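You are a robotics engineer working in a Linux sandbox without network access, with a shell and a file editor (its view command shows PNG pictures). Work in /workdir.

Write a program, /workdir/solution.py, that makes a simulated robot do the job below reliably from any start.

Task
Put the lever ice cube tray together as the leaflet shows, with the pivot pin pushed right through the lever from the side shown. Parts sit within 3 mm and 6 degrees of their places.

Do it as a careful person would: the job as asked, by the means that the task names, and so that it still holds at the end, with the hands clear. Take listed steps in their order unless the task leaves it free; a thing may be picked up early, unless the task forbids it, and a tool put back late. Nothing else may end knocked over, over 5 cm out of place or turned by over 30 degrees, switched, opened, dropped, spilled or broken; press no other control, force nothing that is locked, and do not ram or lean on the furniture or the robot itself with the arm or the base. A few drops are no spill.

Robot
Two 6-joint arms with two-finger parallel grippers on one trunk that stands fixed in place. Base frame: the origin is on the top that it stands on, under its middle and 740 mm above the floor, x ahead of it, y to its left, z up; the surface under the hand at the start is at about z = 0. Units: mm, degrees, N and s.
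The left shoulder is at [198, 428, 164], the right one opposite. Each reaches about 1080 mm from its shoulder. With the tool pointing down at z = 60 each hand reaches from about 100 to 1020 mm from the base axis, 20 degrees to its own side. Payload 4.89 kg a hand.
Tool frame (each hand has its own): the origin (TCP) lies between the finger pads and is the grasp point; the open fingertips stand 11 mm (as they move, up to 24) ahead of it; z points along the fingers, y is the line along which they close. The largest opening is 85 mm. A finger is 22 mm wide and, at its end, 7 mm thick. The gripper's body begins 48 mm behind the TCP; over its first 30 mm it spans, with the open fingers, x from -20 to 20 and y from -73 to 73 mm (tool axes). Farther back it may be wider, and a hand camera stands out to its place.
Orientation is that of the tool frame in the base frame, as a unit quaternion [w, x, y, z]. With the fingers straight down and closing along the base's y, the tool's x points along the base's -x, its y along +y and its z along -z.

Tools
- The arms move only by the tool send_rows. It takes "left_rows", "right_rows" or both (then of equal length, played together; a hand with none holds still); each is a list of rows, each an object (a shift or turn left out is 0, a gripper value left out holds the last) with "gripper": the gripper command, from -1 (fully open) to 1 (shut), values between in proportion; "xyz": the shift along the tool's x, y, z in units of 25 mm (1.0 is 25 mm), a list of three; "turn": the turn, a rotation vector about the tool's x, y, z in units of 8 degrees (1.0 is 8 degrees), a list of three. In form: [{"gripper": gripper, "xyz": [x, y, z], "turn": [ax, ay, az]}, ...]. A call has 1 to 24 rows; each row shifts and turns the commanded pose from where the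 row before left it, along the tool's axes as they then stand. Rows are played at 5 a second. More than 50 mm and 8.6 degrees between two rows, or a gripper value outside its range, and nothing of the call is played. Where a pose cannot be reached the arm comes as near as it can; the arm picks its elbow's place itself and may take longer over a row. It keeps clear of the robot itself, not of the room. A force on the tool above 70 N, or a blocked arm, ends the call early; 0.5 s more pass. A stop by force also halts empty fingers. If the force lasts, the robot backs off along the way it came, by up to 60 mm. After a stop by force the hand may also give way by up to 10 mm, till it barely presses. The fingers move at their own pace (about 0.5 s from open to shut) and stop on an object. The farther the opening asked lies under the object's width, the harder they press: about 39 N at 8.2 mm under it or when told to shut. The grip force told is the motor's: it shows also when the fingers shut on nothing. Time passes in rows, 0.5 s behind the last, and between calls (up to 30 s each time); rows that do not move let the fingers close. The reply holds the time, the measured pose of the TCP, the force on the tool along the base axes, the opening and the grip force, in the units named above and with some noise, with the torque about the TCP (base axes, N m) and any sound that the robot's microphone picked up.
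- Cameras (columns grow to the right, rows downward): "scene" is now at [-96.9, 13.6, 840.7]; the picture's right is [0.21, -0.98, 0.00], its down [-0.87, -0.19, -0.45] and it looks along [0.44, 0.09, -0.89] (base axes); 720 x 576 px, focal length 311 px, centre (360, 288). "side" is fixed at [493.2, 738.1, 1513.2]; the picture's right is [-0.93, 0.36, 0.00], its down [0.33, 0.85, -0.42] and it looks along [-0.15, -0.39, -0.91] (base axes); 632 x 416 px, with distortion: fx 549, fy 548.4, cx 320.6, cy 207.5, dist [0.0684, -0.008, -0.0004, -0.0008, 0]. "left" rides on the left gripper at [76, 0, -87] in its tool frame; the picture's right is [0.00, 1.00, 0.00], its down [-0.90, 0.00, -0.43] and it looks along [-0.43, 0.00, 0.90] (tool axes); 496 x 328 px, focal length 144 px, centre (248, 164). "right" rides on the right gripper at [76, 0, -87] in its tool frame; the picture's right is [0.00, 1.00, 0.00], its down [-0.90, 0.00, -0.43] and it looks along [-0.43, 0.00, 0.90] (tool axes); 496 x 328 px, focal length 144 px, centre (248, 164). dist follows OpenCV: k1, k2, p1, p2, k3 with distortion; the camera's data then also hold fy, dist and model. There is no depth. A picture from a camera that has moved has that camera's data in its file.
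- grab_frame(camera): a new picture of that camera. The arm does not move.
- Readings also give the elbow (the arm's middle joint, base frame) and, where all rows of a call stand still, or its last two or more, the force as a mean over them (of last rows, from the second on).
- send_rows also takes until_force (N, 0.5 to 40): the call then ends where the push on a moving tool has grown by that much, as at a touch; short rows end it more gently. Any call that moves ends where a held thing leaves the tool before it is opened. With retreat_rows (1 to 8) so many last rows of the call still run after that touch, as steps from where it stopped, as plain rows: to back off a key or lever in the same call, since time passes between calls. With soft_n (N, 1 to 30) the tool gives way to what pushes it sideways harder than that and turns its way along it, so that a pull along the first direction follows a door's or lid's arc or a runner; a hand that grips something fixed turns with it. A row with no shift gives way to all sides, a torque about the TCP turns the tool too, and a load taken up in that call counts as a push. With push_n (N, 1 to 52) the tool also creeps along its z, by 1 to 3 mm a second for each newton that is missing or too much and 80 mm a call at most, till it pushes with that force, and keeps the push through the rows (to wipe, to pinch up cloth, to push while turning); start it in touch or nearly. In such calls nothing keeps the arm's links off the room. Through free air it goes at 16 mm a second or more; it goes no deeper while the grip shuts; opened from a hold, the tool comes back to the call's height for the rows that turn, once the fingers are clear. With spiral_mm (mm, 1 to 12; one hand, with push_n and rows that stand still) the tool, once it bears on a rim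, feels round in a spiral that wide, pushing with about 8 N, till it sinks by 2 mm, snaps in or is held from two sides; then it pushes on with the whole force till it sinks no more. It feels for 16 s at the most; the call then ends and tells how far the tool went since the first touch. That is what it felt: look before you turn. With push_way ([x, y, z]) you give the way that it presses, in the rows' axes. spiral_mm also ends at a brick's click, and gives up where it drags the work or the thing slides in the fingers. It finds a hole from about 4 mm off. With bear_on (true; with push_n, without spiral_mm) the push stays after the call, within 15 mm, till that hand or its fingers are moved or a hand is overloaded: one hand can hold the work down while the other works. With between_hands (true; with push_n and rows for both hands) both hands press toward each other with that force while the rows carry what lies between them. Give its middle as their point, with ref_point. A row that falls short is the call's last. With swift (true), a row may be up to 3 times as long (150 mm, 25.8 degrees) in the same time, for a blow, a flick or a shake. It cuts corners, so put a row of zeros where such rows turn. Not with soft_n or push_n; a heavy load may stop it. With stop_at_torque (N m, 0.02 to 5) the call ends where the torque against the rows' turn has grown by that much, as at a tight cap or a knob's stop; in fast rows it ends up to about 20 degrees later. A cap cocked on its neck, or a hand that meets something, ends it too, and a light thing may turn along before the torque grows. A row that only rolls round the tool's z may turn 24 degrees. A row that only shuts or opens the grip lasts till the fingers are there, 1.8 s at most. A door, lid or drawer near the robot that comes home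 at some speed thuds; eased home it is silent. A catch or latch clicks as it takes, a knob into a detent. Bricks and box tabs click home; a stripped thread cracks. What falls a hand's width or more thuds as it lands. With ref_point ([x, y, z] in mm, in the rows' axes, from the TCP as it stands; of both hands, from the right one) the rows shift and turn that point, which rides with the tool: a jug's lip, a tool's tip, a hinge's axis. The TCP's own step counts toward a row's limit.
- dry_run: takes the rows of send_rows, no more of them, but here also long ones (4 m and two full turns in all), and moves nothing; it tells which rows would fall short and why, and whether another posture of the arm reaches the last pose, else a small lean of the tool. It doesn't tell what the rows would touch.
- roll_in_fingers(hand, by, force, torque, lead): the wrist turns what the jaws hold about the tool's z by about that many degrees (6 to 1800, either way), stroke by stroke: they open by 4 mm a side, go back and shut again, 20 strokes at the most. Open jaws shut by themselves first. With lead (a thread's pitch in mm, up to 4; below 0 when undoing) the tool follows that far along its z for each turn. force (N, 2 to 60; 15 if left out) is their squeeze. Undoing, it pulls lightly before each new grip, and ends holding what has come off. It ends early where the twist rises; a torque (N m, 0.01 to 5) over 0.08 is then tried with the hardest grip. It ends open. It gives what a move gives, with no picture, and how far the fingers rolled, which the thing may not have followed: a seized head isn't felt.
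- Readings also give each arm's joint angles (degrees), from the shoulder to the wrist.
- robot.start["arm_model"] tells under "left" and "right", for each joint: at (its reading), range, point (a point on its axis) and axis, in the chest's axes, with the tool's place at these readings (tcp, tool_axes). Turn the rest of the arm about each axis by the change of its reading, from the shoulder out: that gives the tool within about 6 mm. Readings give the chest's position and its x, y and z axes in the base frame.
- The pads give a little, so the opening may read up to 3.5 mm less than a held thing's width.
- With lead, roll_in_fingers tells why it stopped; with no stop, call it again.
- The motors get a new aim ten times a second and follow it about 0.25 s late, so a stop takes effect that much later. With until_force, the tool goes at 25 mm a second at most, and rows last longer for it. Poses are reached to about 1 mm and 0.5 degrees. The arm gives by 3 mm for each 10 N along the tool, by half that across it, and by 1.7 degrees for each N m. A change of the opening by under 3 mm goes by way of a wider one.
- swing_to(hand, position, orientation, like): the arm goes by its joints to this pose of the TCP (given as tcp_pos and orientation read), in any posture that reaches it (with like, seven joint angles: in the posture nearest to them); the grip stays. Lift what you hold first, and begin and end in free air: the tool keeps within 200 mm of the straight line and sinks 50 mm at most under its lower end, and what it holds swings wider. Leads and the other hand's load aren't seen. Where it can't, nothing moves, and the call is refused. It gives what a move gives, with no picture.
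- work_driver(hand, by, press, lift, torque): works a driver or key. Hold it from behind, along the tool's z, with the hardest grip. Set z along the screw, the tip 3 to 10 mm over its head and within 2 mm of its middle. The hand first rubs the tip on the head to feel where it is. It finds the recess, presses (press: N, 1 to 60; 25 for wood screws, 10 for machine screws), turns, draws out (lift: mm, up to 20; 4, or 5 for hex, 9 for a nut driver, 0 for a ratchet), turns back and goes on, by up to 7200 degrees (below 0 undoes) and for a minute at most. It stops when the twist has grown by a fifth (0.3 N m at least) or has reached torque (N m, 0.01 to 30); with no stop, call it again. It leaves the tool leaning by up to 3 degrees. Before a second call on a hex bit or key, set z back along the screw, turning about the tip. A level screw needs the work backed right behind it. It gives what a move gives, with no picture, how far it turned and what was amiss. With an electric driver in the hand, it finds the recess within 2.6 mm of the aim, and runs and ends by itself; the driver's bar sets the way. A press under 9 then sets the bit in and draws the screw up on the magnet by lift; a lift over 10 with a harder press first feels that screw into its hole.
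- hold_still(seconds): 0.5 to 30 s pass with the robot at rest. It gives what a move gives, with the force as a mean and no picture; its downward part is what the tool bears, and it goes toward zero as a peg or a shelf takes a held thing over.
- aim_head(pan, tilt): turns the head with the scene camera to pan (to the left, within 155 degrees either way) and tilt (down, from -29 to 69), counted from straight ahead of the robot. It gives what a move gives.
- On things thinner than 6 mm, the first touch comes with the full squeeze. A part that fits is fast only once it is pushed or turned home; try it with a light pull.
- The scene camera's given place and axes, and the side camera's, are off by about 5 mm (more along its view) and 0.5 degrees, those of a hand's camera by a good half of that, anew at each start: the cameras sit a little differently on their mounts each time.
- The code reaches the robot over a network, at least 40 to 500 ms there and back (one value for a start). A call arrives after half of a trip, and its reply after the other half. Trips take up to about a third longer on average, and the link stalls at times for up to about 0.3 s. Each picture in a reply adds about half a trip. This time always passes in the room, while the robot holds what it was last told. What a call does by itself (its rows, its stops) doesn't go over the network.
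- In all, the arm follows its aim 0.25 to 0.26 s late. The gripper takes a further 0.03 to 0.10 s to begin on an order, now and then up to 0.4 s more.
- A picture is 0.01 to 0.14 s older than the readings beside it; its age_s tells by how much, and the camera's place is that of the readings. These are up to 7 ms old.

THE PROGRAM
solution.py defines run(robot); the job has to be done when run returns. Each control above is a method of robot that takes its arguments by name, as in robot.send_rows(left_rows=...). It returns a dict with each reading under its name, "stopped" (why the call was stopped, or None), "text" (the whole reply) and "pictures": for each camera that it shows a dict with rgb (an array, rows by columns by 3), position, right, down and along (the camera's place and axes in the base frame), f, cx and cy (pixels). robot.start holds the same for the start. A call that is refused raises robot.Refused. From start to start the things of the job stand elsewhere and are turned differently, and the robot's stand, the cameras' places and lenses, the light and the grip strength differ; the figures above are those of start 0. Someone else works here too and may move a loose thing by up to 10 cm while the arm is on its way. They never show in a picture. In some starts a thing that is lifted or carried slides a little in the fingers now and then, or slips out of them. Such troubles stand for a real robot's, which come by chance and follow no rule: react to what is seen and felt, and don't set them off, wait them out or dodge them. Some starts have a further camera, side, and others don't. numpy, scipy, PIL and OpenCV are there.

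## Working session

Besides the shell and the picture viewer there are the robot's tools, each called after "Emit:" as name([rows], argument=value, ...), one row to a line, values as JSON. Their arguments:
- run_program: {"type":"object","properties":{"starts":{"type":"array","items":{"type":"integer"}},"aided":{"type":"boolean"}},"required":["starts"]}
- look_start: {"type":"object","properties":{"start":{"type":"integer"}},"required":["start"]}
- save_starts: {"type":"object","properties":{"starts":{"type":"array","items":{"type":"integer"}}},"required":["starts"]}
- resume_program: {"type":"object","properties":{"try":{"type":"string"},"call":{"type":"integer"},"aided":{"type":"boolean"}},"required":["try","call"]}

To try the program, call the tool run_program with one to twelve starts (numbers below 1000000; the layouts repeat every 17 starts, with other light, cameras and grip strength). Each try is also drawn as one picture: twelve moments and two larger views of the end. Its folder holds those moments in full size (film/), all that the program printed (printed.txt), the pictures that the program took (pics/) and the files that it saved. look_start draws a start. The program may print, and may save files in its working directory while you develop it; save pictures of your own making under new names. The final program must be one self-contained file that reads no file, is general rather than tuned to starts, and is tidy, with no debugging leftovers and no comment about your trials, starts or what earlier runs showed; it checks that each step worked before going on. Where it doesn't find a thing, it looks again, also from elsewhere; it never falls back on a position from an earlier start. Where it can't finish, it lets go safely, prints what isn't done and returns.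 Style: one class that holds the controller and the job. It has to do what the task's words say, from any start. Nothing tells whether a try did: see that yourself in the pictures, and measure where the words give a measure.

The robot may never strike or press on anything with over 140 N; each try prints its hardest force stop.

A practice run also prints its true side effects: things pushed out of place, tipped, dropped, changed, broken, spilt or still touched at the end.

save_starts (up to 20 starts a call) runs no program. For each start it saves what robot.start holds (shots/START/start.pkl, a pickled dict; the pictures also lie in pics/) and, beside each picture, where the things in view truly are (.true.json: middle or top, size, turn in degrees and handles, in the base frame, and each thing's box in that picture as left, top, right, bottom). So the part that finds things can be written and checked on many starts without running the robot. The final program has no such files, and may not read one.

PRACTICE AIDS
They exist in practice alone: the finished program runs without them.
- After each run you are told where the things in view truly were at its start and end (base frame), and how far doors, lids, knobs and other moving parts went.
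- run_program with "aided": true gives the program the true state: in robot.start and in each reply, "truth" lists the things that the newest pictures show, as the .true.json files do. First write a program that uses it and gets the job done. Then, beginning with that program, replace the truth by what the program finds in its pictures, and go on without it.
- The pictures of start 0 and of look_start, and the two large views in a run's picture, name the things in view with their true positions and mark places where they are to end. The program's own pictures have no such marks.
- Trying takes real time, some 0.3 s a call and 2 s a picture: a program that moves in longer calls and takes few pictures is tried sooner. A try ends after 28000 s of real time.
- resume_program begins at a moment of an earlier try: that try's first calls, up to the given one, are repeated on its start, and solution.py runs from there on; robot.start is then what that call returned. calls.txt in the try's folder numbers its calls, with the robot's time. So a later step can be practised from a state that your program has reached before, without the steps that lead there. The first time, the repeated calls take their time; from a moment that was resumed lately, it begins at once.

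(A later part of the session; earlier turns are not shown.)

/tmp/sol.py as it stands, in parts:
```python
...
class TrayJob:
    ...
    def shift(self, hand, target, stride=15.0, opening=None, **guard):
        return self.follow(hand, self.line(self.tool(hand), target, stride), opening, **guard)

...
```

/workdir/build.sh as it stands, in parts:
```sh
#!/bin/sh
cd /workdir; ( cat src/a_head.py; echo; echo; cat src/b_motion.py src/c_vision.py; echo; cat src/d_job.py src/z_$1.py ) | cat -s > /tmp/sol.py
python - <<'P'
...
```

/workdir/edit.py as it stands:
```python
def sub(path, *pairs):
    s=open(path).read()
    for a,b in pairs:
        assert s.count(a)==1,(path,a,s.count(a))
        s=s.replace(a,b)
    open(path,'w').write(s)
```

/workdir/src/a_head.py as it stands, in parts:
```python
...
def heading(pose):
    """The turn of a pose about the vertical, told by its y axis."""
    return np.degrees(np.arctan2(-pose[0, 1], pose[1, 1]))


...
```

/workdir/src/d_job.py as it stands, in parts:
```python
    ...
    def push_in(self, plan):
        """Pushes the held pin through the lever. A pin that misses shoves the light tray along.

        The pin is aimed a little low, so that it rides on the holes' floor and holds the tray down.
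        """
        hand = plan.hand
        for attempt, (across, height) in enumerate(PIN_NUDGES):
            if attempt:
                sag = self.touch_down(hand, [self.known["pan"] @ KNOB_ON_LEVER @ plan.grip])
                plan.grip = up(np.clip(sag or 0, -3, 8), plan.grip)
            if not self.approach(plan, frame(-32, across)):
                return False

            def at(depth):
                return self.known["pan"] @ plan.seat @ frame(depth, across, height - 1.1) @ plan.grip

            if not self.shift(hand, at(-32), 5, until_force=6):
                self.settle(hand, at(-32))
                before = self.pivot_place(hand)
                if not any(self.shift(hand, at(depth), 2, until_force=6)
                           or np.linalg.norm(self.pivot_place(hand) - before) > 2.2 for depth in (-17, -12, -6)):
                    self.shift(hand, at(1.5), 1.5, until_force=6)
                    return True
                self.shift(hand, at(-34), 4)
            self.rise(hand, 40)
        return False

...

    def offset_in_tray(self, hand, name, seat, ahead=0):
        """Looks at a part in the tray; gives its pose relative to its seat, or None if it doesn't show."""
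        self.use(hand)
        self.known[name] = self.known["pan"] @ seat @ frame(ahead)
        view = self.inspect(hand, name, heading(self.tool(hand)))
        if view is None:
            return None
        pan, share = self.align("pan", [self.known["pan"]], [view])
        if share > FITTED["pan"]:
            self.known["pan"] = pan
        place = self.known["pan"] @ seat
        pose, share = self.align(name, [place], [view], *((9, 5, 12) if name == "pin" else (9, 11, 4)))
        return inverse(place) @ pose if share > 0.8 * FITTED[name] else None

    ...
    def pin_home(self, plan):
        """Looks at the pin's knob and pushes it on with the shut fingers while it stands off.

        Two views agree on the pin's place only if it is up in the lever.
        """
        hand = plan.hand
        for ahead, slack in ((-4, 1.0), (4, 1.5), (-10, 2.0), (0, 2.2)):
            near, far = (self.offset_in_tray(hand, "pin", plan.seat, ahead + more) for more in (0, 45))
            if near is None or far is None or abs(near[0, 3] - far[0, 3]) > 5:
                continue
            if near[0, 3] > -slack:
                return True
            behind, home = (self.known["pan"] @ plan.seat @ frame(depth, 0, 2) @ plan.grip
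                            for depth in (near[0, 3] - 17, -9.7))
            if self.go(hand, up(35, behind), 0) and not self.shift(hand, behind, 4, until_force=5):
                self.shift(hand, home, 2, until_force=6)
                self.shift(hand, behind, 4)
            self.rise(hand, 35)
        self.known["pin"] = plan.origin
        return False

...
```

```bash
cd /workdir; for d in runs/033_*; do echo "== $d"; sed -n '/push_in pin/,$p' $d/log.txt | grep -v "align pan\|cpu\|align pin\|go FAIL\|seated\|The tray" | sed 's/np.float64//; s/array//; s/offset_in_tray//' | cut -c1-190; done; grep -h "STOP\|False\|None" runs/033_*/log.txt | grep -v "lower_in.*force\|touch" | cut -c1-170 | head -50
```

```text
== runs/033_start133
 585  push_in pin True off [-1.3  0.4  1. ] F [1.5 0.5 0.4] w 14.8
 590    align lever 0.66 err [-0.6 -0.1 -0. ] -0.3 tilt 0 #46
 590    lever (([-0.1, -2.3]), (2.2))
 597   reach_for right lever [-56.   -0.   28.4] x [ 1. -0. -0.]
 606    align lever 0.69 err [-0.6 -0.5 -0. ] 0.2 tilt 0 #47
 606    lever (([-0.1, -0.7]), (0.7))
 608    pin (([-0.3, -0.3]), (2.2))
 610    pin (([-0.9, -0.8]), (0.5))
 617  END [('spine', [0.0, 0.0, 16.0], 0, 1), ('rail', [0.8, 1.1, 23.0], 0, 0), ('lever', [16.3, -0.6, 38.0], 0, 0), ('pin', [108.8, -3.9, 39.0], 2, 96)]
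== runs/033_start136
 528  push_in pin True off [-1.9 -1.5  1. ] F [ 1.2  1.3 -0.4] w 15.2
 533    align lever 0.70 err [-0.4  1.  -0. ] -0.7 tilt 0 #43
 533    lever (([ 1.2, -0.1]), (1.3))
 536    pin (([ 0.8, -0.9]), (-0.3))
 538    pin (([ 0.7, -1.1]), (1.0))
 545  END [('spine', [0.9, 0.4, 16.0], 0, 2), ('rail', [0.9, 0.4, 23.0], 1, 0), ('lever', [17.0, -1.2, 38.0], 2, 0), ('pin', [109.1, -1.9, 39.0], 1, 95)]
== runs/033_start144
 574  push_in pin True off [-0.2  0.7  1.1] F [ 1.5 -0.9 -2.9] w 14.8
 579    align lever 0.64 err [ 0.2 -0.1 -0. ] 0.7 tilt 0 #41
 579    lever (([ 0.5, -1.7]), (2.0))
 588   reach_for right lever [-56.   -0.   28.4] x [ 1. -0. -0.]
 599    align lever 0.65 err [-0.2 -0.8 -0. ] 0.3 tilt 0 #42
 599    lever (([-0.4, -0.2]), (0.5))
 602    pin (([-0.8,  1.5]), (-2.7))
 605    pin (([-0.3,  1. ]), (-3.7))
 612  END [('spine', [-0.0, 1.0, 16.0], 0, 2), ('rail', [1.0, -1.0, 23.0], 0, 0), ('lever', [15.0, 0.6, 38.0], 0, 0), ('pin', [107.3, -4.8, 39.0], -3, 95)]
== runs/033_start147
 535  push_in pin True off [-1.  -0.5  0.6] F [-0.2  0.3 -0.1] w 15.6
 540    align lever 0.63 err [-0.4  0.2  0. ] -0.2 tilt 0 #41
 540    lever (([0.8, 1.7]), (-0.4))
 546   reach_for right lever [-56.    0.   28.4] x [-1.  0. -0.]
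 556    align lever 0.66 err [0.9 0.2 0. ] -0.6 tilt 0 #42
 556    lever (([1.4, 0.5]), (0.2))
 558    pin (([ 0.4, -0.8]), (1.7))
 562    pin (([-0.4, -0.5]), (-0.5))
 570  END [('spine', [0.3, 0.9, 16.0], 0, 1), ('rail', [0.3, 0.9, 23.0], 0, 0), ('lever', [16.1, 1.0, 38.0], 1, 0), ('pin', [107.8, -1.8, 39.0], -1, 96)]
== runs/033_start148
 660  push_in pin True off [-1.1  0.2  0.7] F [-0.1 -0.3 -0. ] w 14.8
 664    align lever 0.65 err [ 0.1 -0.2 -0. ] -0.4 tilt 0 #52
 664    lever (([ 0.8, -0.9]), (1.3))
 666    pin (([-0.2, -0. ]), (-1.8))
 668    pin (([0.2, 0.5]), (-0.2))
 677  END [('spine', [0.0, 0.0, 16.0], 0, 1), ('rail', [-1.0, 0.0, 23.0], -1, 0), ('lever', [16.0, -1.1, 38.0], 1, 0), ('pin', [107.0, -2.7, 39.0], -2, 95)]
== runs/033_start149
 639  push_in pin True off [-0.9  0.7  0.9] F [ 0.5 -0.7 -1.3] w 14.9
 644    align lever 0.65 err [ 0.3 -0.9 -0. ] 0.4 tilt 0 #42
 644    lever (([1.1, 0.2]), (0.8))
 648    pin (([-0.1,  0.3]), (-2.2))
 651    pin (([0.8, 0.2]), (-1.3))
 658  END [('spine', [0.9, 0.5, 16.0], 0, 2), ('rail', [0.5, -0.9, 23.0], 0, 0), ('lever', [17.0, 0.7, 38.0], 0, 0), ('pin', [108.2, -2.6, 39.0], -1, 95)]
== runs/033_start150
 727  push_in pin True off [ 0.1 -0.2  0.4] F [ 0.   0.1 -3.7] w 15.1
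 733    align lever 0.60 err [-0.7 -0.7 -0. ] 0.1 tilt 0 #52
 733    lever (([ 0.4, -2. ]), (2.3))
 741   reach_for right lever [-56.   -0.   28.4] x [ 1. -0. -0.]
 752    align lever 0.66 err [ 0.1 -1.3 -0. ] 0.7 tilt 0 #53
 752    lever (([ 0.7, -0.7]), (0.9))
 755    pin (([-1.4, -0.1]), (-1.6))
 757    pin (([-2.7, -0. ]), (-1.5))
 772    pin (([1.1, 0.2]), (0.0))
 774    pin (([ 0.4, -0.1]), (-0.5))
 781  END [('spine', [1.0, 0.1, 16.0], 0, 1), ('rail', [1.1, -0.9, 23.0], 0, 0), ('lever', [17.1, 0.2, 38.0], 0, 0), ('pin', [108.2, -2.4, 39.0], 0, 95)]
== runs/033_start151
 592  push_in pin True off [-1.8 -0.5  1. ] F [ 0.9 -0.6 -0.5] w 14.8
 597    align lever 0.72 err [ 1.  -0.2 -0. ] -0.2 tilt 0 #48
 597    lever (([ 1.1, -0.2]), (1.1))
 599    pin (([ 0.7, -0.3]), (0.9))
 600    pin (([ 0.5, -0.1]), (1.7))
 606  END [('spine', [0.0, 0.0, 16.0], 0, 2), ('rail', [-0.2, -1.0, 23.0], 0, 0), ('lever', [15.1, -0.3, 38.0], 1, 0), ('pin', [107.9, -2.4, 39.0], 0, 95)]
== runs/033_start152
 481  push_in pin True off [-0.4  0.8  1.2] F [-0.1 -0.9 -0.4] w 14.9
 485    align lever 0.71 err [0.1 0.2 0. ] -0.1 tilt 0 #41
 485    lever (([ 0.1, -0.1]), (1.0))
 487    pin (([-0.6,  0.5]), (-0.4))
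 489    pin (([0.7, 0.5]), (0.1))
 497  END [('spine', [-1.0, 0.2, 16.0], 0, 2), ('rail', [-1.2, -0.8, 23.0], 0, 0), ('lever', [14.1, -0.7, 38.0], 1, 0), ('pin', [106.3, -3.2, 39.0], -1, 95)]
== runs/033_start153
 620  push_in pin True off [-0.7 -0.3  0.9] F [ 1.2  0.1 -3.9] w 14.9
 626    align lever 0.59 err [ 0.7 -0.4 -0. ] 0.1 tilt 0 #41
 626    lever (([ 0.7, -1.9]), (2.1))
 634   reach_for right lever [-56.   -0.   28.4] x [ 1. -0. -0.]
 646    align lever 0.55 err [ 0.1 -0.2 -0. ] -0.4 tilt 0 #42
 646    lever (([ 0.5, -0.5]), (0.6))
 649    pin (([-1.2,  0. ]), (-4.3))
 652    pin (([-0.6,  0.2]), (-3.5))
 667    pin (([1.1, 0.4]), (-0.8))
 670    pin (([0.4, 0.1]), (-0.8))
 678  END [('spine', [0.9, 0.4, 16.0], 0, 2), ('rail', [-0.5, -1.3, 23.0], 0, 0), ('lever', [16.1, 0.6, 38.0], 1, 0), ('pin', [107.8, -1.2, 39.0], -1, 96)]
== runs/033_start154
 646  push_in pin True off [ 1.6 -0.7  1.1] F [-0.2  0.4 -2.7] w 14.7
 650    align lever 0.75 err [ 0.1  0.6 -0. ] 0.2 tilt 0 #46
 650    lever (([0.2, 0.4]), (0.5))
 653    pin (([0.9, 0.7]), (-2.4))
 655    pin (([0.4, 0.8]), (-1.8))
 664  END [('spine', [0.7, 0.7, 16.0], 0, 2), ('rail', [1.4, 0.1, 23.0], 0, 0), ('lever', [16.3, 0.3, 38.0], 0, 0), ('pin', [107.8, -2.0, 39.0], -3, 95)]
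== runs/033_start55
 518  push_in pin True off [-1.7 -0.1  1.1] F [ 1.4  0.2 -4.7] w 14.8
 523    align lever 0.68 err [ 0.1  0.1 -0. ] 0.6 tilt 0 #41
 523    lever (([1.2, 0.9]), (0.3))
 526    pin (([ 1. , -0.8]), (1.2))
 528    pin (([-0.6, -0.5]), (0.4))
 534  END [('spine', [0.0, 0.0, 16.0], 0, 1), ('rail', [0.3, 1.0, 23.0], 0, 0), ('lever', [15.8, 0.3, 38.0], 0, 0), ('pin', [107.9, -3.2, 39.0], 0, 95)]
 505   reach_for None
 602  seated lever False
 625  seated lever False
 522   locate pin False
```

```bash
cd /workdir; python3 - <<'P'
from edit import sub
sub('src/d_job.py',
('''self.shift(hand, at(1.5), 1.5, until_force=6)''', '''self.shift(hand, at(0.7), 1.5, until_force=6)'''),
('''        for ahead, slack in ((-4, 1.0), (4, 1.5), (-10, 2.0), (0, 2.2)):
''', '''        for ahead, slack, skew in ((-4, 1.3, 1.7), (4, 1.7, 2.7), (-10, 2.0, 4), (0, 2.2, 6)):
'''),
('''if near[0, 3] > -slack:''', '''if near[0, 3] > -slack and abs(heading(near) + heading(far)) / 2 < skew:'''),
('''(near[0, 3] - 17, -9.7))''', '''(near[0, 3] - 17, -10.2))'''),
('''with the shut fingers while it stands off.''', '''with the shut fingers while it stands off or askew.'''),
)
P
awk 'length>120' src/{a_head,b_motion,c_vision,d_job}.py; ./build.sh debug; sed -n '/reach_for None/,+14p' runs/033_start*/log.txt | cut -c1-170 | head -40;  grep -B8 -A12 "locate pin False" runs/033_start*/log.txt | cut -c18-190
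```

```text
1594 solution.py
 505   reach_for None
 539    align lever 0.66 err [-1.4 -0.2  0. ] -0.0 tilt 0 #39
 550   reach_for left lever [-4.   0.  25.4] x [-1.  0. -0.]
 555   pick left lever True grip [-4.5  0.  25.9] x [-1.  0. -0.] w 21.9
 559     search pan 0.55 err [-2.6 -2.5  0. ] 0.0 tilt 0
 559     align pan 0.87 err [-0.2 -0.9  0. ] 0.3 tilt 0 #40
 561   approach True [-2.  -0.4]
 570     search pan 0.59 err [4.3 2.2 0. ] 1.0 tilt 0
 570     align pan 0.86 err [-0.1 -0.8  0. ] 0.3 tilt 0 #41
 572   approach True [-4.5 -0.4]
 580     search pan 0.59 err [2.  2.2 0. ] 1.9 tilt 0
 580     align pan 0.86 err [-0.1 -0.7  0. ] 0.3 tilt 0 #42
 582   approach True [-2.   0.8]
 592  lower_in lever True off [-1.9  1.5  0.1] F [ 0.3 -0.   0.6] w 21.9
 601   touch_down -0.1
/log.txt- 500  seated lever True
/log.txt- 500     go FAIL right [ 694.7 -488.4   78.4] 14
/log.txt- 506    search pin 0.40 err [-143.9 -753.     0. ] -10.0 tilt 90
/log.txt- 506    align pin 0.64 err [-162.3 -758.5    0. ] -165.7 tilt 90 #36
/log.txt- 509    search pin 0.42 err [ -18.9 -747.7    0. ] -5.3 tilt 90
/log.txt- 509    align pin 0.29 err [ -15.  -743.3    0. ] 8.3 tilt 90 #37
/log.txt- 509    go FAIL right [ 670.6 -542.3   91.8] 39
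/log.txt- 509    go FAIL right [ 674.9 -500.1   91.8] 129
/log.txt: 522   locate pin False
/log.txt- 550    search pin 0.65 err [ 0.8 -2.   0. ] -8.1 tilt 90
/log.txt- 550   seek ['pin']
/log.txt- 565    align pin 0.76 err [-0.2 -0.3  0. ] 0.6 tilt 90 #42
/log.txt- 574   pick left pin True grip [-15.4   0.   25.5] x [-1.  0. -0.] w 14.8
/log.txt- 577     align pan 0.92 err [-0.7 -0.5  0. ] -0.4 tilt 0 #43
/log.txt- 580   approach True [-32.   0.]
/log.txt- 584    align pan 0.77 err [-1.6 -0.   0. ] -0.5 tilt 0 #44
/log.txt- 584   pivot_place [300.8  79.7   0. ]
/log.txt- 587    align pan 0.82 err [-1.3  0.   0. ] -0.4 tilt 0 #45
/log.txt- 587   pivot_place [301.  80.   0.]
/log.txt- 588    align pan 0.80 err [-1.5  0.1  0. ] -0.4 tilt 0 #46
/log.txt- 588   pivot_place [300.8  79.9   0. ]
```

Emit:
run_program(starts=[155,156,157,158,159,160,161,162,163,164,165,166], aided=true)

```text
start 155: the program ran to its end; ended at 524 s after 341 calls; force stops 0; side effects: none; picture: runs/034_start155/film.png
truly, at the start (base frame, mm): ice cube pan middle [218.0, -10.0, 19.0], turned 6.0 degrees; slotted spine middle [442.0, -345.0, 36.0], turned -91.0 degrees; divider middle [283.0, 439.0, 29.0], turned -88.0 degrees; divider middle [284.0, 397.0, 29.0], turned -88.0 degrees; divider middle [285.0, 355.0, 29.0], turned -88.0 degrees; divider middle [287.0, 313.0, 29.0], turned -88.0 degrees; divider middle [288.0, 271.0, 29.0], turned -88.0 degrees; divider middle [289.0, 229.0, 29.0], turned -88.0 degrees; link rail middle [350.0, -306.0, 18.0], turned -97.0 degrees; lever middle [106.0, -209.0, 10.0], turned -149.0 degrees; pivot pin middle [442.0, -25.0, 7.0], turned -73.0 degrees; leaflet middle [652.0, -95.0, 133.0], turned -75.0 degrees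; divider stand middle [286.0, 334.0, 9.0], turned -88.0 degrees; rail rest middle [350.0, -306.0, 6.0], turned -97.0 degrees; spine stand middle [442.0, -345.0, 8.0], turned -91.0 degrees
truly, at the end (base frame, mm): ice cube pan middle [219.0, -11.0, 19.0], turned 6.0 degrees; slotted spine middle [219.0, -10.0, 35.0], turned 6.0 degrees; divider middle [303.0, -1.0, 28.0], turned -174.0 degrees; divider middle [269.0, -5.0, 28.0], turned -174.0 degrees; divider middle [236.0, -9.0, 28.0], turned -174.0 degrees; divider middle [202.0, -12.0, 28.0], turned -173.0 degrees; divider middle [168.0, -16.0, 28.0], turned -174.0 degrees; divider middle [134.0, -20.0, 28.0], turned -174.0 degrees; link rail middle [219.0, -11.0, 42.0], turned 6.0 degrees; lever middle [234.0, -9.0, 57.0], turned 7.0 degrees; pivot pin middle [326.0, -2.0, 58.0], turned 6.0 degrees
['The tray is assembled.\n']

start 156: the program ran to its end; ended at 501 s after 361 calls; force stops 0; side effects: none; picture: runs/034_start156/film.png
truly, at the start (base frame, mm): ice cube pan middle [375.0, -15.0, 19.0], turned -169.0 degrees; slotted spine middle [468.0, -450.0, 36.0], turned -77.0 degrees; divider middle [360.0, 317.0, 29.0], turned -86.0 degrees; divider middle [363.0, 275.0, 29.0], turned -86.0 degrees; divider middle [366.0, 233.0, 29.0], turned -86.0 degrees; divider middle [369.0, 191.0, 29.0], turned -86.0 degrees; divider middle [372.0, 149.0, 29.0], turned -86.0 degrees; divider middle [375.0, 107.0, 29.0], turned -86.0 degrees; link rail middle [339.0, -429.0, 18.0], turned -114.0 degrees; lever middle [191.0, -496.0, 10.0], turned -101.0 degrees; pivot pin middle [414.0, -251.0, 7.0], turned -70.0 degrees; leaflet middle [657.0, -48.0, 133.0], turned -99.0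 degrees; divider stand middle [367.0, 212.0, 9.0], turned -86.0 degrees
truly, at the end (base frame, mm): ice cube pan middle [375.0, -14.0, 19.0], turned -169.0 degrees; slotted spine middle [375.0, -14.0, 35.0], turned 11.0 degrees; divider middle [458.0, 2.0, 28.0], turned -169.0 degrees; divider middle [425.0, -4.0, 28.0], turned -169.0 degrees; divider middle [391.0, -11.0, 28.0], turned -169.0 degrees; divider middle [358.0, -18.0, 28.0], turned -169.0 degrees; divider middle [325.0, -25.0, 28.0], turned -169.0 degrees; divider middle [291.0, -31.0, 28.0], turned -169.0 degrees; link rail middle [374.0, -15.0, 42.0], turned 11.0 degrees; lever middle [390.0, -10.0, 57.0], turned 12.0 degrees; pivot pin middle [481.0, 4.0, 58.0], turned 11.0 degrees
['The tray is assembled.\n']

start 157: the program ran to its end; ended at 494 s after 351 calls; force stops 0; side effects: none; picture: runs/034_start157/film.png
truly, at the start (base frame, mm): ice cube pan middle [241.0, -33.0, 19.0], turned 107.0 degrees; slotted spine middle [467.0, -288.0, 36.0], turned -90.0 degrees; divider middle [312.0, 356.0, 29.0], turned -116.0 degrees; divider middle [293.0, 319.0, 29.0], turned -116.0 degrees; divider middle [275.0, 281.0, 29.0], turned -116.0 degrees; divider middle [256.0, 243.0, 29.0], turned -116.0 degrees; divider middle [237.0, 205.0, 29.0], turned -116.0 degrees; divider middle [219.0, 168.0, 29.0], turned -116.0 degrees; link rail middle [384.0, -313.0, 18.0], turned -88.0 degrees; lever middle [303.0, -335.0, 10.0], turned -81.0 degrees; pivot pin middle [286.0, -198.0, 7.0], turned -95.0 degrees; leaflet middle [662.0, -72.0, 133.0], turned -95.0 degrees; spine stand middle [467.0, -288.0, 8.0], turned -90.0 degrees; rail rest middle [384.0, -313.0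, 6.0], turned -88.0 degrees
truly, at the end (base frame, mm): ice cube pan middle [241.0, -34.0, 19.0], turned 107.0 degrees; slotted spine middle [242.0, -33.0, 35.0], turned -73.0 degrees; divider middle [266.0, -115.0, 28.0], turned 107.0 degrees; divider middle [256.0, -82.0, 28.0], turned 107.0 degrees; divider middle [246.0, -50.0, 28.0], turned 107.0 degrees; divider middle [236.0, -17.0, 28.0], turned -73.0 degrees; divider middle [226.0, 15.0, 28.0], turned -73.0 degrees; divider middle [216.0, 48.0, 28.0], turned -73.0 degrees; link rail middle [241.0, -34.0, 42.0], turned -73.0 degrees; lever middle [245.0, -49.0, 57.0], turned -72.0 degrees; pivot pin middle [270.0, -138.0, 58.0], turned -72.0 degrees
['The tray is assembled.\n']

start 158: the program ran to its end; ended at 540 s after 353 calls; force stops 0; side effects: none; picture: runs/034_start158/film.png
truly, at the start (base frame, mm): ice cube pan middle [201.0, -99.0, 19.0], turned 29.0 degrees; slotted spine middle [493.0, -401.0, 36.0], turned -72.0 degrees; divider middle [266.0, 331.0, 29.0], turned -89.0 degrees; divider middle [267.0, 289.0, 29.0], turned -89.0 degrees; divider middle [267.0, 247.0, 29.0], turned -89.0 degrees; divider middle [268.0, 205.0, 29.0], turned -89.0 degrees; divider middle [268.0, 163.0, 29.0], turned -89.0 degrees; divider middle [269.0, 121.0, 29.0], turned -89.0 degrees; link rail middle [366.0, -326.0, 18.0], turned -65.0 degrees; lever middle [192.0, -307.0, 10.0], turned 157.0 degrees; pivot pin middle [479.0, -89.0, 7.0], turned -121.0 degrees; leaflet middle [665.0, 37.0, 133.0], turned -91.0 degrees; spine stand middle [493.0, -401.0, 8.0], turned -72.0 degrees; divider stand middle [267.0, 226.0, 9.0], turned -89.0 degrees; rail rest middle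 [366.0, -326.0, 6.0], turned -65.0 degrees
truly, at the end (base frame, mm): ice cube pan middle [202.0, -100.0, 19.0], turned 28.0 degrees; slotted spine middle [202.0, -100.0, 35.0], turned 28.0 degrees; divider middle [277.0, -60.0, 28.0], turned -152.0 degrees; divider middle [247.0, -76.0, 28.0], turned -152.0 degrees; divider middle [217.0, -92.0, 28.0], turned -152.0 degrees; divider middle [187.0, -108.0, 28.0], turned -152.0 degrees; divider middle [157.0, -124.0, 28.0], turned -152.0 degrees; divider middle [127.0, -140.0, 28.0], turned -152.0 degrees; link rail middle [202.0, -99.0, 42.0], turned 28.0 degrees; lever middle [215.0, -92.0, 57.0], turned 29.0 degrees; pivot pin middle [298.0, -51.0, 58.0], turned 29.0 degrees
['The tray is assembled.\n']

start 159: the program ran to its end; ended at 649 s after 447 calls; force stops 0; side effects: none; picture: runs/034_start159/film.png
truly, at the start (base frame, mm): ice cube pan middle [275.0, 28.0, 19.0], turned 177.0 degrees; slotted spine middle [378.0, -330.0, 36.0], turned -81.0 degrees; divider middle [252.0, 399.0, 29.0], turned -59.0 degrees; divider middle [273.0, 363.0, 29.0], turned -59.0 degrees; divider middle [295.0, 327.0, 29.0], turned -59.0 degrees; divider middle [316.0, 291.0, 29.0], turned -59.0 degrees; divider middle [338.0, 255.0, 29.0], turned -59.0 degrees; divider middle [359.0, 219.0, 29.0], turned -59.0 degrees; link rail middle [279.0, -217.0, 18.0], turned -88.0 degrees; lever middle [72.0, -253.0, 10.0], turned -161.0 degrees; pivot pin middle [368.0, -77.0, 7.0], turned -54.0 degrees; leaflet middle [558.0, -58.0, 133.0], turned -80.0 degrees; divider stand middle [306.0, 309.0, 9.0], turned -59.0 degrees; rail rest middle [279.0, -217.0, 6.0], turned -88.0 degrees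; spine stand middle [378.0, -330.0, 8.0], turned -81.0 degrees
truly, at the end (base frame, mm): ice cube pan middle [275.0, 30.0, 19.0], turned 177.0 degrees; slotted spine middle [274.0, 30.0, 35.0], turned -3.0 degrees; divider middle [359.0, 26.0, 28.0], turned 177.0 degrees; divider middle [325.0, 27.0, 28.0], turned 177.0 degrees; divider middle [291.0, 29.0, 28.0], turned 177.0 degrees; divider middle [257.0, 31.0, 28.0], turned 177.0 degrees; divider middle [223.0, 32.0, 28.0], turned 177.0 degrees; divider middle [189.0, 34.0, 28.0], turned 177.0 degrees; link rail middle [274.0, 30.0, 42.0], turned -3.0 degrees; lever middle [290.0, 29.0, 57.0], turned -2.0 degrees; pivot pin middle [381.0, 21.0, 58.0], turned -6.0 degrees
['The tray is assembled.\n']

start 160: the program ran to its end; ended at 549 s after 384 calls; force stops 0; side effects: none; picture: runs/034_start160/film.png
truly, at the start (base frame, mm): ice cube pan middle [336.0, 40.0, 19.0], turned -13.0 degrees; slotted spine middle [366.0, -237.0, 36.0], turned -119.0 degrees; divider middle [288.0, 421.0, 29.0], turned -118.0 degrees; divider middle [269.0, 383.0, 29.0], turned -118.0 degrees; divider middle [249.0, 346.0, 29.0], turned -118.0 degrees; divider middle [230.0, 309.0, 29.0], turned -118.0 degrees; divider middle [210.0, 272.0, 29.0], turned -118.0 degrees; divider middle [191.0, 235.0, 29.0], turned -118.0 degrees; link rail middle [259.0, -309.0, 18.0], turned -88.0 degrees; lever middle [112.0, -233.0, 10.0], turned 40.0 degrees; pivot pin middle [338.0, -87.0, 7.0], turned -97.0 degrees; leaflet middle [645.0, 59.0, 133.0], turned -76.0 degrees; spine stand middle [366.0, -237.0, 8.0], turned -119.0 degrees
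truly, at the end (base frame, mm): ice cube pan middle [337.0, 44.0, 19.0], turned -12.0 degrees; slotted spine middle [337.0, 44.0, 35.0], turned -12.0 degrees; divider middle [420.0, 25.0, 28.0], turned 167.0 degrees; divider middle [387.0, 33.0, 28.0], turned 167.0 degrees; divider middle [353.0, 40.0, 28.0], turned 167.0 degrees; divider middle [320.0, 47.0, 28.0], turned 168.0 degrees; divider middle [287.0, 55.0, 28.0], turned 168.0 degrees; divider middle [254.0, 62.0, 28.0], turned 168.0 degrees; link rail middle [337.0, 43.0, 42.0], turned -12.0 degrees; lever middle [353.0, 41.0, 57.0], turned -12.0 degrees; pivot pin middle [442.0, 18.0, 58.0], turned -15.0 degrees
['The tray is assembled.\n']

start 161: the program ran to its end; ended at 841 s after 504 calls; force stops 0; side effects: none; picture: runs/034_start161/film.png
truly, at the start (base frame, mm): ice cube pan middle [267.0, -46.0, 19.0], turned -93.0 degrees; slotted spine middle [488.0, -332.0, 36.0], turned -113.0 degrees; divider middle [449.0, 394.0, 29.0], turned -110.0 degrees; divider middle [435.0, 355.0, 29.0], turned -110.0 degrees; divider middle [421.0, 315.0, 29.0], turned -110.0 degrees; divider middle [407.0, 276.0, 29.0], turned -110.0 degrees; divider middle [393.0, 236.0, 29.0], turned -110.0 degrees; divider middle [379.0, 196.0, 29.0], turned -110.0 degrees; link rail middle [381.0, -249.0, 18.0], turned -85.0 degrees; lever middle [226.0, -288.0, 10.0], turned 18.0 degrees; pivot pin middle [394.0, -71.0, 7.0], turned -66.0 degrees; leaflet middle [682.0, -76.0, 133.0], turned -82.0 degrees; spine stand middle [488.0, -332.0, 8.0], turned -113.0 degrees; rail rest middle [381.0, -249.0, 6.0], turned -85.0 degrees; divider stand middle [414.0, 295.0, 9.0], turned -110.0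 degrees
truly, at the end (base frame, mm): ice cube pan middle [256.0, -50.0, 19.0], turned -98.0 degrees; slotted spine middle [256.0, -51.0, 35.0], turned -97.0 degrees; divider middle [249.0, -101.0, 28.0], turned -98.0 degrees; divider middle [254.0, -67.0, 28.0], turned -98.0 degrees; divider middle [258.0, -34.0, 28.0], turned -98.0 degrees; divider middle [262.0, 0.0, 28.0], turned -97.0 degrees; divider middle [266.0, 34.0, 28.0], turned -97.0 degrees; divider middle [245.0, -135.0, 28.0], turned -98.0 degrees; link rail middle [256.0, -50.0, 42.0], turned -97.0 degrees; lever middle [253.0, -67.0, 57.0], turned -97.0 degrees; pivot pin middle [238.0, -158.0, 58.0], turned -97.0 degrees
['The tray is assembled.\n']

start 162: the program ran to its end; ended at 611 s after 371 calls; force stops 0; side effects: none; picture: runs/034_start162/film.png
truly, at the start (base frame, mm): ice cube pan middle [185.0, 119.0, 19.0], turned 71.0 degrees; slotted spine middle [424.0, -206.0, 36.0], turned -98.0 degrees; divider middle [433.0, 450.0, 29.0], turned -113.0 degrees; divider middle [417.0, 411.0, 29.0], turned -113.0 degrees; divider middle [400.0, 372.0, 29.0], turned -113.0 degrees; divider middle [384.0, 334.0, 29.0], turned -113.0 degrees; divider middle [367.0, 295.0, 29.0], turned -113.0 degrees; divider middle [350.0, 257.0, 29.0], turned -113.0 degrees; link rail middle [339.0, -102.0, 18.0], turned -82.0 degrees; lever middle [164.0, -235.0, 10.0], turned -104.0 degrees; pivot pin middle [384.0, 84.0, 7.0], turned -83.0 degrees; leaflet middle [648.0, 89.0, 133.0], turned -83.0 degrees; rail rest middle [339.0, -102.0, 6.0], turned -82.0 degrees; spine stand middle [424.0, -206.0, 8.0], turned -98.0 degrees; divider stand middle [392.0, 353.0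, 9.0], turned -113.0 degrees
truly, at the end (base frame, mm): ice cube pan middle [186.0, 120.0, 19.0], turned 70.0 degrees; slotted spine middle [185.0, 120.0, 35.0], turned 70.0 degrees; divider middle [214.0, 200.0, 28.0], turned -109.0 degrees; divider middle [203.0, 168.0, 28.0], turned -110.0 degrees; divider middle [191.0, 136.0, 28.0], turned -109.0 degrees; divider middle [180.0, 104.0, 28.0], turned -110.0 degrees; divider middle [169.0, 71.0, 28.0], turned -110.0 degrees; divider middle [157.0, 39.0, 28.0], turned -109.0 degrees; link rail middle [185.0, 121.0, 42.0], turned -110.0 degrees; lever middle [192.0, 134.0, 57.0], turned 72.0 degrees; pivot pin middle [225.0, 220.0, 58.0], turned 70.0 degrees
['The tray is assembled.\n']

start 163: the program ran to its end; ended at 678 s after 453 calls; force stops 0; side effects: none; picture: runs/034_start163/film.png
truly, at the start (base frame, mm): ice cube pan middle [171.0, 146.0, 19.0], turned -174.0 degrees; slotted spine middle [404.0, -266.0, 36.0], turned -65.0 degrees; divider middle [390.0, 505.0, 29.0], turned -119.0 degrees; divider middle [370.0, 468.0, 29.0], turned -119.0 degrees; divider middle [349.0, 431.0, 29.0], turned -119.0 degrees; divider middle [329.0, 395.0, 29.0], turned -119.0 degrees; divider middle [308.0, 358.0, 29.0], turned -119.0 degrees; divider middle [288.0, 321.0, 29.0], turned -119.0 degrees; link rail middle [240.0, -194.0, 18.0], turned -72.0 degrees; lever middle [120.0, -164.0, 10.0], turned -94.0 degrees; pivot pin middle [391.0, -25.0, 7.0], turned -93.0 degrees; leaflet middle [653.0, 151.0, 133.0], turned -107.0 degrees; rail rest middle [240.0, -194.0, 6.0], turned -72.0 degrees; spine stand middle [404.0, -266.0, 8.0], turned -65.0 degrees
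truly, at the end (base frame, mm): ice cube pan middle [170.0, 146.0, 19.0], turned -172.0 degrees; slotted spine middle [170.0, 146.0, 35.0], turned 8.0 degrees; divider middle [254.0, 158.0, 28.0], turned -172.0 degrees; divider middle [221.0, 153.0, 28.0], turned -173.0 degrees; divider middle [187.0, 148.0, 28.0], turned -173.0 degrees; divider middle [153.0, 144.0, 28.0], turned -172.0 degrees; divider middle [119.0, 139.0, 28.0], turned -172.0 degrees; divider middle [86.0, 135.0, 28.0], turned -172.0 degrees; link rail middle [171.0, 146.0, 42.0], turned 7.0 degrees; lever middle [186.0, 149.0, 57.0], turned 8.0 degrees; pivot pin middle [278.0, 158.0, 58.0], turned 5.0 degrees
['The tray is assembled.\n']

start 164: the program ran to its end; ended at 735 s after 509 calls; force stops 0; side effects: none; picture: runs/034_start164/film.png
truly, at the start (base frame, mm): ice cube pan middle [196.0, -126.0, 19.0], turned -72.0 degrees; slotted spine middle [486.0, -425.0, 36.0], turned -94.0 degrees; divider middle [452.0, 298.0, 29.0], turned -119.0 degrees; divider middle [432.0, 261.0, 29.0], turned -119.0 degrees; divider middle [412.0, 224.0, 29.0], turned -119.0 degrees; divider middle [391.0, 188.0, 29.0], turned -119.0 degrees; divider middle [371.0, 151.0, 29.0], turned -119.0 degrees; divider middle [351.0, 114.0, 29.0], turned -119.0 degrees; link rail middle [384.0, -355.0, 18.0], turned -101.0 degrees; lever middle [260.0, -394.0, 10.0], turned -74.0 degrees; pivot pin middle [457.0, -126.0, 7.0], turned -89.0 degrees; leaflet middle [670.0, -233.0, 133.0], turned -103.0 degrees; divider stand middle [402.0, 206.0, 9.0], turned -119.0 degrees; spine stand middle [486.0, -425.0, 8.0], turned -94.0 degrees; rail rest middle [384.0, -355.0,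 6.0], turned -101.0 degrees
truly, at the end (base frame, mm): ice cube pan middle [195.0, -126.0, 19.0], turned -72.0 degrees; slotted spine middle [194.0, -126.0, 35.0], turned 108.0 degrees; divider middle [169.0, -45.0, 28.0], turned 108.0 degrees; divider middle [179.0, -77.0, 28.0], turned 107.0 degrees; divider middle [190.0, -110.0, 28.0], turned 108.0 degrees; divider middle [200.0, -142.0, 28.0], turned 108.0 degrees; divider middle [211.0, -175.0, 28.0], turned -72.0 degrees; divider middle [221.0, -207.0, 28.0], turned -72.0 degrees; link rail middle [196.0, -126.0, 42.0], turned -72.0 degrees; lever middle [189.0, -111.0, 57.0], turned 108.0 degrees; pivot pin middle [164.0, -22.0, 58.0], turned 108.0 degrees
['The tray is assembled.\n']

start 165: the program ran to its end; ended at 624 s after 397 calls; force stops 0; side effects: none; picture: runs/034_start165/film.png
truly, at the start (base frame, mm): ice cube pan middle [224.0, 4.0, 19.0], turned -89.0 degrees; slotted spine middle [398.0, -301.0, 36.0], turned -72.0 degrees; divider middle [241.0, 434.0, 29.0], turned -80.0 degrees; divider middle [248.0, 393.0, 29.0], turned -80.0 degrees; divider middle [255.0, 351.0, 29.0], turned -80.0 degrees; divider middle [262.0, 310.0, 29.0], turned -80.0 degrees; divider middle [269.0, 269.0, 29.0], turned -80.0 degrees; divider middle [276.0, 227.0, 29.0], turned -80.0 degrees; link rail middle [218.0, -297.0, 18.0], turned -112.0 degrees; lever middle [-8.0, -258.0, 10.0], turned -22.0 degrees; pivot pin middle [323.0, -17.0, 7.0], turned -100.0 degrees; leaflet middle [591.0, -6.0, 133.0], turned -88.0 degrees; spine stand middle [398.0, -301.0, 8.0], turned -72.0 degrees; divider stand middle [259.0, 331.0, 9.0], turned -80.0 degrees
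truly, at the end (base frame, mm): ice cube pan middle [219.0, 4.0, 19.0], turned -90.0 degrees; slotted spine middle [220.0, 4.0, 35.0], turned -90.0 degrees; divider middle [219.0, -81.0, 28.0], turned -90.0 degrees; divider middle [219.0, -47.0, 28.0], turned 90.0 degrees; divider middle [219.0, -13.0, 28.0], turned -90.0 degrees; divider middle [219.0, 21.0, 28.0], turned -90.0 degrees; divider middle [219.0, 55.0, 28.0], turned -90.0 degrees; divider middle [219.0, 89.0, 28.0], turned -90.0 degrees; link rail middle [219.0, 3.0, 42.0], turned -90.0 degrees; lever middle [220.0, -12.0, 57.0], turned -89.0 degrees; pivot pin middle [216.0, -103.0, 58.0], turned -90.0 degrees
['The tray is assembled.\n']

start 166: the program ran to its end; ended at 586 s after 367 calls; force stops 0; side effects: none; picture: runs/034_start166/film.png
truly, at the start (base frame, mm): ice cube pan middle [253.0, -10.0, 19.0], turned 60.0 degrees; slotted spine middle [455.0, -297.0, 36.0], turned -89.0 degrees; divider middle [226.0, 437.0, 29.0], turned -65.0 degrees; divider middle [244.0, 399.0, 29.0], turned -65.0 degrees; divider middle [263.0, 361.0, 29.0], turned -65.0 degrees; divider middle [281.0, 323.0, 29.0], turned -65.0 degrees; divider middle [299.0, 285.0, 29.0], turned -65.0 degrees; divider middle [317.0, 247.0, 29.0], turned -65.0 degrees; link rail middle [383.0, -278.0, 18.0], turned -96.0 degrees; lever middle [163.0, -261.0, 10.0], turned -21.0 degrees; pivot pin middle [447.0, -91.0, 7.0], turned -62.0 degrees; leaflet middle [651.0, -7.0, 133.0], turned -104.0 degrees; spine stand middle [455.0, -297.0, 8.0], turned -89.0 degrees; rail rest middle [383.0, -278.0, 6.0], turned -96.0 degrees
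truly, at the end (base frame, mm): ice cube pan middle [254.0, -11.0, 19.0], turned 60.0 degrees; slotted spine middle [255.0, -11.0, 35.0], turned -120.0 degrees; divider middle [212.0, -85.0, 28.0], turned -120.0 degrees; divider middle [229.0, -55.0, 28.0], turned -119.0 degrees; divider middle [246.0, -26.0, 28.0], turned -120.0 degrees; divider middle [263.0, 4.0, 28.0], turned -120.0 degrees; divider middle [280.0, 34.0, 28.0], turned -120.0 degrees; divider middle [296.0, 63.0, 28.0], turned -120.0 degrees; link rail middle [255.0, -10.0, 42.0], turned -120.0 degrees; lever middle [246.0, -24.0, 57.0], turned -119.0 degrees; pivot pin middle [198.0, -103.0, 58.0], turned -119.0 degrees
['The tray is assembled.\n']
```

```bash
cd /workdir; for d in runs/034_*; do echo "== $d"; sed -n '/push_in pin/,$p' $d/log.txt | grep -v "align \|cpu\|go FAIL\|seated\|The tray" | sed 's/np.float64//; s/array//; s/offset_in_tray//' | cut -c1-190 | tail -12; done; grep "STOP\|False\|None" runs/034_*/log.txt | grep -v "lower_in.*force\|touch" | cut -c14-190 | head -50
```

```text
== runs/034_start155
 506  push_in pin True off [-0.4 -0.3  0.6] F [-0.1 -0.   0.1] w 14.8
 511    lever (([0.8, 0.3]), (0.5))
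 513    pin (([-0.2, -0.4]), (0.4))
 515    pin (([ 0.3, -0. ]), (0.5))
 524  END [('spine', [0.1, 1.0, 16.0], 0, 1), ('rail', [0.0, 0.0, 23.0], 0, 0), ('lever', [15.1, 0.4, 38.0], 1, 0), ('pin', [107.4, -2.3, 39.0], 0, 95)]
== runs/034_start156
 482  push_in pin True off [-0.1  0.3  0.5] F [ 1.5 -1.8 -2.7] w 14.7
 486    lever (([0.9, 1.2]), (0.5))
 488    pin (([-0.5,  0.1]), (-0.8))
 490    pin (([0.6, 0.1]), (-2.1))
 501  END [('spine', [0.0, 0.0, 16.0], 0, 2), ('rail', [-1.2, -0.8, 23.0], 0, 0), ('lever', [15.5, 1.0, 38.0], 1, 0), ('pin', [107.5, -3.0, 39.0], 0, 95)]
== runs/034_start157
 481  push_in pin True off [-0.3 -0.6  0.9] F [ 1.  -0.1 -2.6] w 14.8
 485    lever (([0.9, 0.2]), (0.7))
 487    pin (([ 0.2, -1. ]), (1.4))
 489    pin (([ 0.1, -0.9]), (-1.5))
 494  END [('spine', [-0.7, 1.3, 16.0], 0, 1), ('rail', [0.0, 0.0, 23.0], 0, 0), ('lever', [15.5, -0.6, 38.0], 1, 0), ('pin', [107.9, -3.1, 39.0], 1, 95)]
== runs/034_start158
 523  push_in pin True off [-1.  -0.3  0.7] F [ 0.4  0.2 -0.8] w 14.6
 528    lever (([0.2, 0.5]), (0.6))
 530    pin (([0.4, 0.5]), (1.0))
 532    pin (([0.2, 0.4]), (0.6))
 540  END [('spine', [0.0, 0.0, 16.0], 0, 2), ('rail', [0.5, 0.9, 23.0], 0, 0), ('lever', [15.2, 0.9, 38.0], 1, 0), ('pin', [107.8, -2.1, 39.0], 1, 95)]
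== runs/034_start159
 599  push_in pin True off [-1.3  0.2  1.1] F [ 1.6 -0.4 -3.4] w 14.8
 603    lever (([ 0.5, -1.7]), (2.0))
 609   reach_for right lever [-56.   -0.   28.4] x [ 1. -0. -0.]
 618    lever (([-0.1, -0.4]), (0.6))
 620    pin (([-1.8,  1.5]), (-2.0))
 622    pin (([-1.5,  1.6]), (-4.3))
 633    pin (([-0.8,  1.2]), (-2.6))
 635    pin (([-0.4,  1.6]), (-0.5))
 648  END [('spine', [-1.0, -0.0, 16.0], 0, 1), ('rail', [-1.0, -0.0, 23.0], 0, 0), ('lever', [15.0, -0.3, 38.0], 1, 0), ('pin', [106.3, -4.0, 39.0], -3, 96)]
== runs/034_start160
 516  push_in pin True off [-1.  -0.7  0.3] F [-0.2 -0.5 -0. ] w 14.7
 520    lever (([0.7, 1.3]), (0.0))
 527   reach_for right lever [-56.   -0.   28.4] x [ 1. -0. -0.]
 537    lever (([0.5, 0.1]), (0.5))
 538    pin (([0.3, 1. ]), (2.7))
 540    pin (([-0.8,  0.3]), (-2.0))
 548  END [('spine', [0.0, 0.0, 16.0], 0, 1), ('rail', [0.2, -1.0, 23.0], 0, 0), ('lever', [16.3, 0.5, 38.0], 0, 0), ('pin', [108.1, -2.7, 39.0], -3, 96)]
== runs/034_start161
 822  push_in pin True off [-0.3 -1.   0.6] F [-0.5  0.3 -0.3] w 15.2
 827    lever (([ 1.5, -0.1]), (0.9))
 830    pin (([-0.2, -1.2]), (1.1))
 834    pin (([-0. , -1.6]), (0.4))
 840  END [('spine', [1.0, 0.1, 16.0], 1, 1), ('rail', [0.0, 0.0, 23.0], 1, 0), ('lever', [17.2, -0.8, 38.0], 1, 0), ('pin', [109.4, -4.0, 39.0], 1, 95)]
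== runs/034_start162
 580  push_in pin True off [0.4 0.1 0.9] F [ 0.7  0.9 -2.4] w 14.7
 585    lever (([ 0.9, -0.5]), (1.1))
 595    pin (([-1.3,  0.1]), (-0.2))
 600    pin (([-0.4,  0.3]), (1.9))
 610  END [('spine', [-0.3, 0.9, 16.0], 0, 1), ('rail', [0.6, 1.3, 23.0], 0, 0), ('lever', [15.2, -1.0, 38.0], 2, 0), ('pin', [107.3, -3.3, 39.0], 0, 95)]
== runs/034_start163
 641  push_in pin True off [-0.8 -1.1  0.5] F [ 2.4  2.5 -2.3] w 14.8
 647    lever (([0.9, 1.4]), (0.1))
 653   reach_for right lever [-56.   -0.   28.4] x [ 1. -0. -0.]
 662    lever (([1.2, 0.3]), (0.3))
 664    pin (([ 0.2, -0.3]), (-0.9))
 666    pin (([-0.2, -0.7]), (-2.2))
 677  END [('spine', [0.0, 0.0, 16.0], 0, 1), ('rail', [1.0, -0.1, 23.0], -1, 0), ('lever', [16.3, 0.9, 38.0], 0, 0), ('pin', [108.6, -2.3, 39.0], -3, 96)]
== runs/034_start164
 683  push_in pin True off [-1.4 -0.3  0.6] F [ 2.   0.6 -2.1] w 15.0
 687    lever (([1. , 0.8]), (0.3))
 690    pin (([ 0.9, -1.5]), (2.5))
 700    pin (([ 0.8, -1. ]), (1.5))
 718    pin (([ 0.6, -1.5]), (0.4))
 727    pin (([ 0.5, -0.9]), (0.5))
 735  END [('spine', [0.3, 1.0, 16.0], 0, 1), ('rail', [-0.3, -1.0, 23.0], 0, 0), ('lever', [16.1, 1.2, 38.0], 0, 0), ('pin', [108.5, -2.1, 39.0], 0, 95)]
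== runs/034_start165
 594  push_in pin True off [0.1 0.8 1.2] F [ 1.8 -1.9 -3.1] w 14.8
 598    lever (([0.5, 0.1]), (0.9))
 600    pin (([-1.3, -1.6]), (6.8))
 602    pin (([-3. ,  0.7]), (-1.8))
 613    pin (([0.1, 0.2]), (-1.0))
 615    pin (([0.2, 0.3]), (-0.5))
 624  END [('spine', [0.0, 1.0, 16.0], 0, 2), ('rail', [1.0, -0.0, 23.0], 0, 0), ('lever', [16.0, 1.0, 38.0], 1, 0), ('pin', [107.0, -3.1, 39.0], 0, 95)]
== runs/034_start166
 568  push_in pin True off [-1.7  0.2  1. ] F [ 1.7 -0.7 -5.9] w 15.0
 574    lever (([-0.3,  0.1]), (0.9))
 577    pin (([-0.1,  0.3]), (0.1))
 579    pin (([0.4, 0.2]), (0.6))
 585  END [('spine', [-0.5, 0.9, 16.0], 0, 1), ('rail', [-1.4, 0.4, 23.0], 0, 0), ('lever', [15.3, -0.5, 38.0], 1, 0), ('pin', [107.7, -3.3, 39.0], 1, 95)]
t157/log.txt:  77   pick right spine False grip [ 8.7 -0.  27.7] x [ 1. -0. -0.] w 26.9
t159/log.txt: 447   pick right lever False grip [-64.2  -0.   27.8] x [ 0.9 -0.   0.3] w 46.3
t159/log.txt: 521  seated lever False
t160/log.txt: 294    STOP take/pick stopped in row 8 (left hand): the held thing left the tool; the commanded pose is now the measured one None
t160/log.txt: 296   pick left divider False grip [-4.6  0.  52.1] x [ 1.  -0.   0.2] w 26.8
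t161/log.txt: 196       STOP lower_in/approach/locate/inspect/go stopped in row 9 (left hand): the held thing left the tool; the commanded pose is now the measured one None
t161/log.txt: 197    locate pan None
t161/log.txt: 197   approach False [0. 0.]
t161/log.txt: 197  lower_in divider False off [ -98.6    7.9 -111.5] F [-0.2  1.1 -0.1] w 0.1
t161/log.txt: 200   locate divider False
t161/log.txt: 449   pick left divider False grip [  0.  -30.5  48.4] x [-0.   0.7  0.7] w 42.7
t161/log.txt: 476   pick left divider False grip [  0.  -29.1  46.1] x [-0.   0.7  0.7] w 42.2
t161/log.txt: 504   pick left divider False grip [  0.  -28.9  47.2] x [-0.   0.7  0.7] w 42.2
t161/log.txt: 534   pick left divider False grip [  0.  -27.9  47. ] x [-0.   0.7  0.7] w 41.9
t161/log.txt: 560   pick left divider False grip [  0.  -26.8  47. ] x [-0.   0.7  0.7] w 41.9
t161/log.txt: 587   pick left divider False grip [  0.  -26.7  47.5] x [-0.   0.7  0.7] w 42.6
t162/log.txt: 509   locate pin False
t163/log.txt: 530  seated lever False
t164/log.txt: 513  seated lever False
t164/log.txt: 567  seated lever False
t164/log.txt: 592  put_back lever None
t165/log.txt: 481   reach_for None
```

```bash
cd /workdir; awk '$1>=185 && $1<=680' runs/034_start161/log.txt | grep -v "go FAIL\|touch_down\|search fallen\|approach True\|align divider\|seated divider True\|lower_in divider True" | sed 's/np.float64//; s/array//' | cut -c1-200 | head -90
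```

```text
 192   pick left divider True grip [-0.6  0.  49.8] x [ 1. -0. -0.] w 2.3
 196       STOP lower_in/approach/locate/inspect/go stopped in row 9 (left hand): the held thing left the tool; the commanded pose is now the measured one None
 197    locate pan None
 197   approach False [0. 0.]
 197  lower_in divider False off [ -98.6    7.9 -111.5] F [-0.2  1.1 -0.1] w 0.1
 200   locate divider False
 216   pick left divider True grip [ 1.8 -0.  50.6] x [ 1. -0. -0.] w 2.2
 220     align pan 0.85 err [-0.1  0.3  0. ] -0.1 tilt 0 #21
 257   pick left divider True grip [ 0.6 -0.  51.6] x [ 1. -0. -0.] w 2.3
 262     align pan 0.92 err [ 0.3 -1.1  0. ] -0.1 tilt 0 #23
 298   pick left divider True grip [-1.9  0.  51.6] x [ 1. -0. -0.] w 2.2
 303     align pan 0.91 err [ 0. -0.  0.] -0.1 tilt 0 #25
 342   pick left divider True grip [ 0.6 -0.  51. ] x [ 1. -0. -0.] w 2.3
 347     align pan 0.91 err [-0.1 -0.2  0. ] -0.2 tilt 0 #27
 387   pick left divider True grip [-0.6  0.  50.7] x [ 1. -0. -0.] w 2.3
 392     align pan 0.91 err [-0.5 -0.7  0. ] -0.1 tilt 0 #29
 432     fit_outline 0.79 #34
 432    locate_fallen divider True [380.8 133.    1.3] x [-9.7  2.5  0. ] z [-2.5 -9.7  0. ] [([375.0, 110.0, 1.0], 131.0, 90)]
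 449   pick left divider False grip [  0.  -30.5  48.4] x [-0.   0.7  0.7] w 42.7
 461     fit_outline 0.82 #38
 461    locate_fallen divider True [380.7 133.2   1.3] x [-9.7  2.6  0. ] z [-2.6 -9.7  0. ] [([375.0, 110.0, 1.0], 131.0, 90)]
 476   pick left divider False grip [  0.  -29.1  46.1] x [-0.   0.7  0.7] w 42.2
 488     fit_outline 0.84 #42
 488    locate_fallen divider True [380.6 133.1   1.3] x [-9.7  2.5  0. ] z [-2.5 -9.7  0. ] [([375.0, 110.0, 1.0], 131.0, 90)]
 504   pick left divider False grip [  0.  -28.9  47.2] x [-0.   0.7  0.7] w 42.2
 516     fit_outline 0.81 #46
 516    locate_fallen divider True [380.7 133.1   1.3] x [-9.7  2.6  0. ] z [-2.6 -9.7  0. ] [([375.0, 110.0, 1.0], 131.0, 90)]
 534   pick left divider False grip [  0.  -27.9  47. ] x [-0.   0.7  0.7] w 41.9
 546     fit_outline 0.83 #50
 546    locate_fallen divider True [380.7 133.2   1.3] x [-9.7  2.6  0. ] z [-2.6 -9.7  0. ] [([375.0, 110.0, 1.0], 131.0, 90)]
 560   pick left divider False grip [  0.  -26.8  47. ] x [-0.   0.7  0.7] w 41.9
 572     fit_outline 0.84 #54
 572    locate_fallen divider True [380.6 133.1   1.3] x [-9.7  2.5  0. ] z [-2.5 -9.7  0. ] [([375.0, 110.0, 1.0], 131.0, 90)]
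 587   pick left divider False grip [  0.  -26.7  47.5] x [-0.   0.7  0.7] w 42.6
 599     fit_outline 0.87 #58
 599    locate_fallen divider True [380.7 133.1   1.3] x [-9.7  2.5  0. ] z [-2.5 -9.7  0. ] [([375.0, 110.0, 1.0], 131.0, 90)]
 616   pick left divider True grip [  0.  -24.   46.2] x [-0.   0.7  0.7] w 18.1
 619     align pan 0.95 err [-0.5 -0.   0. ] -0.7 tilt 0 #59
 668    align rail 0.76 err [0.3 0.4 0. ] -0.1 tilt 0 #60
 679   pick right rail True grip [ 0.7  0.  17.2] x [-1.  0. -0.] w 29.6
```

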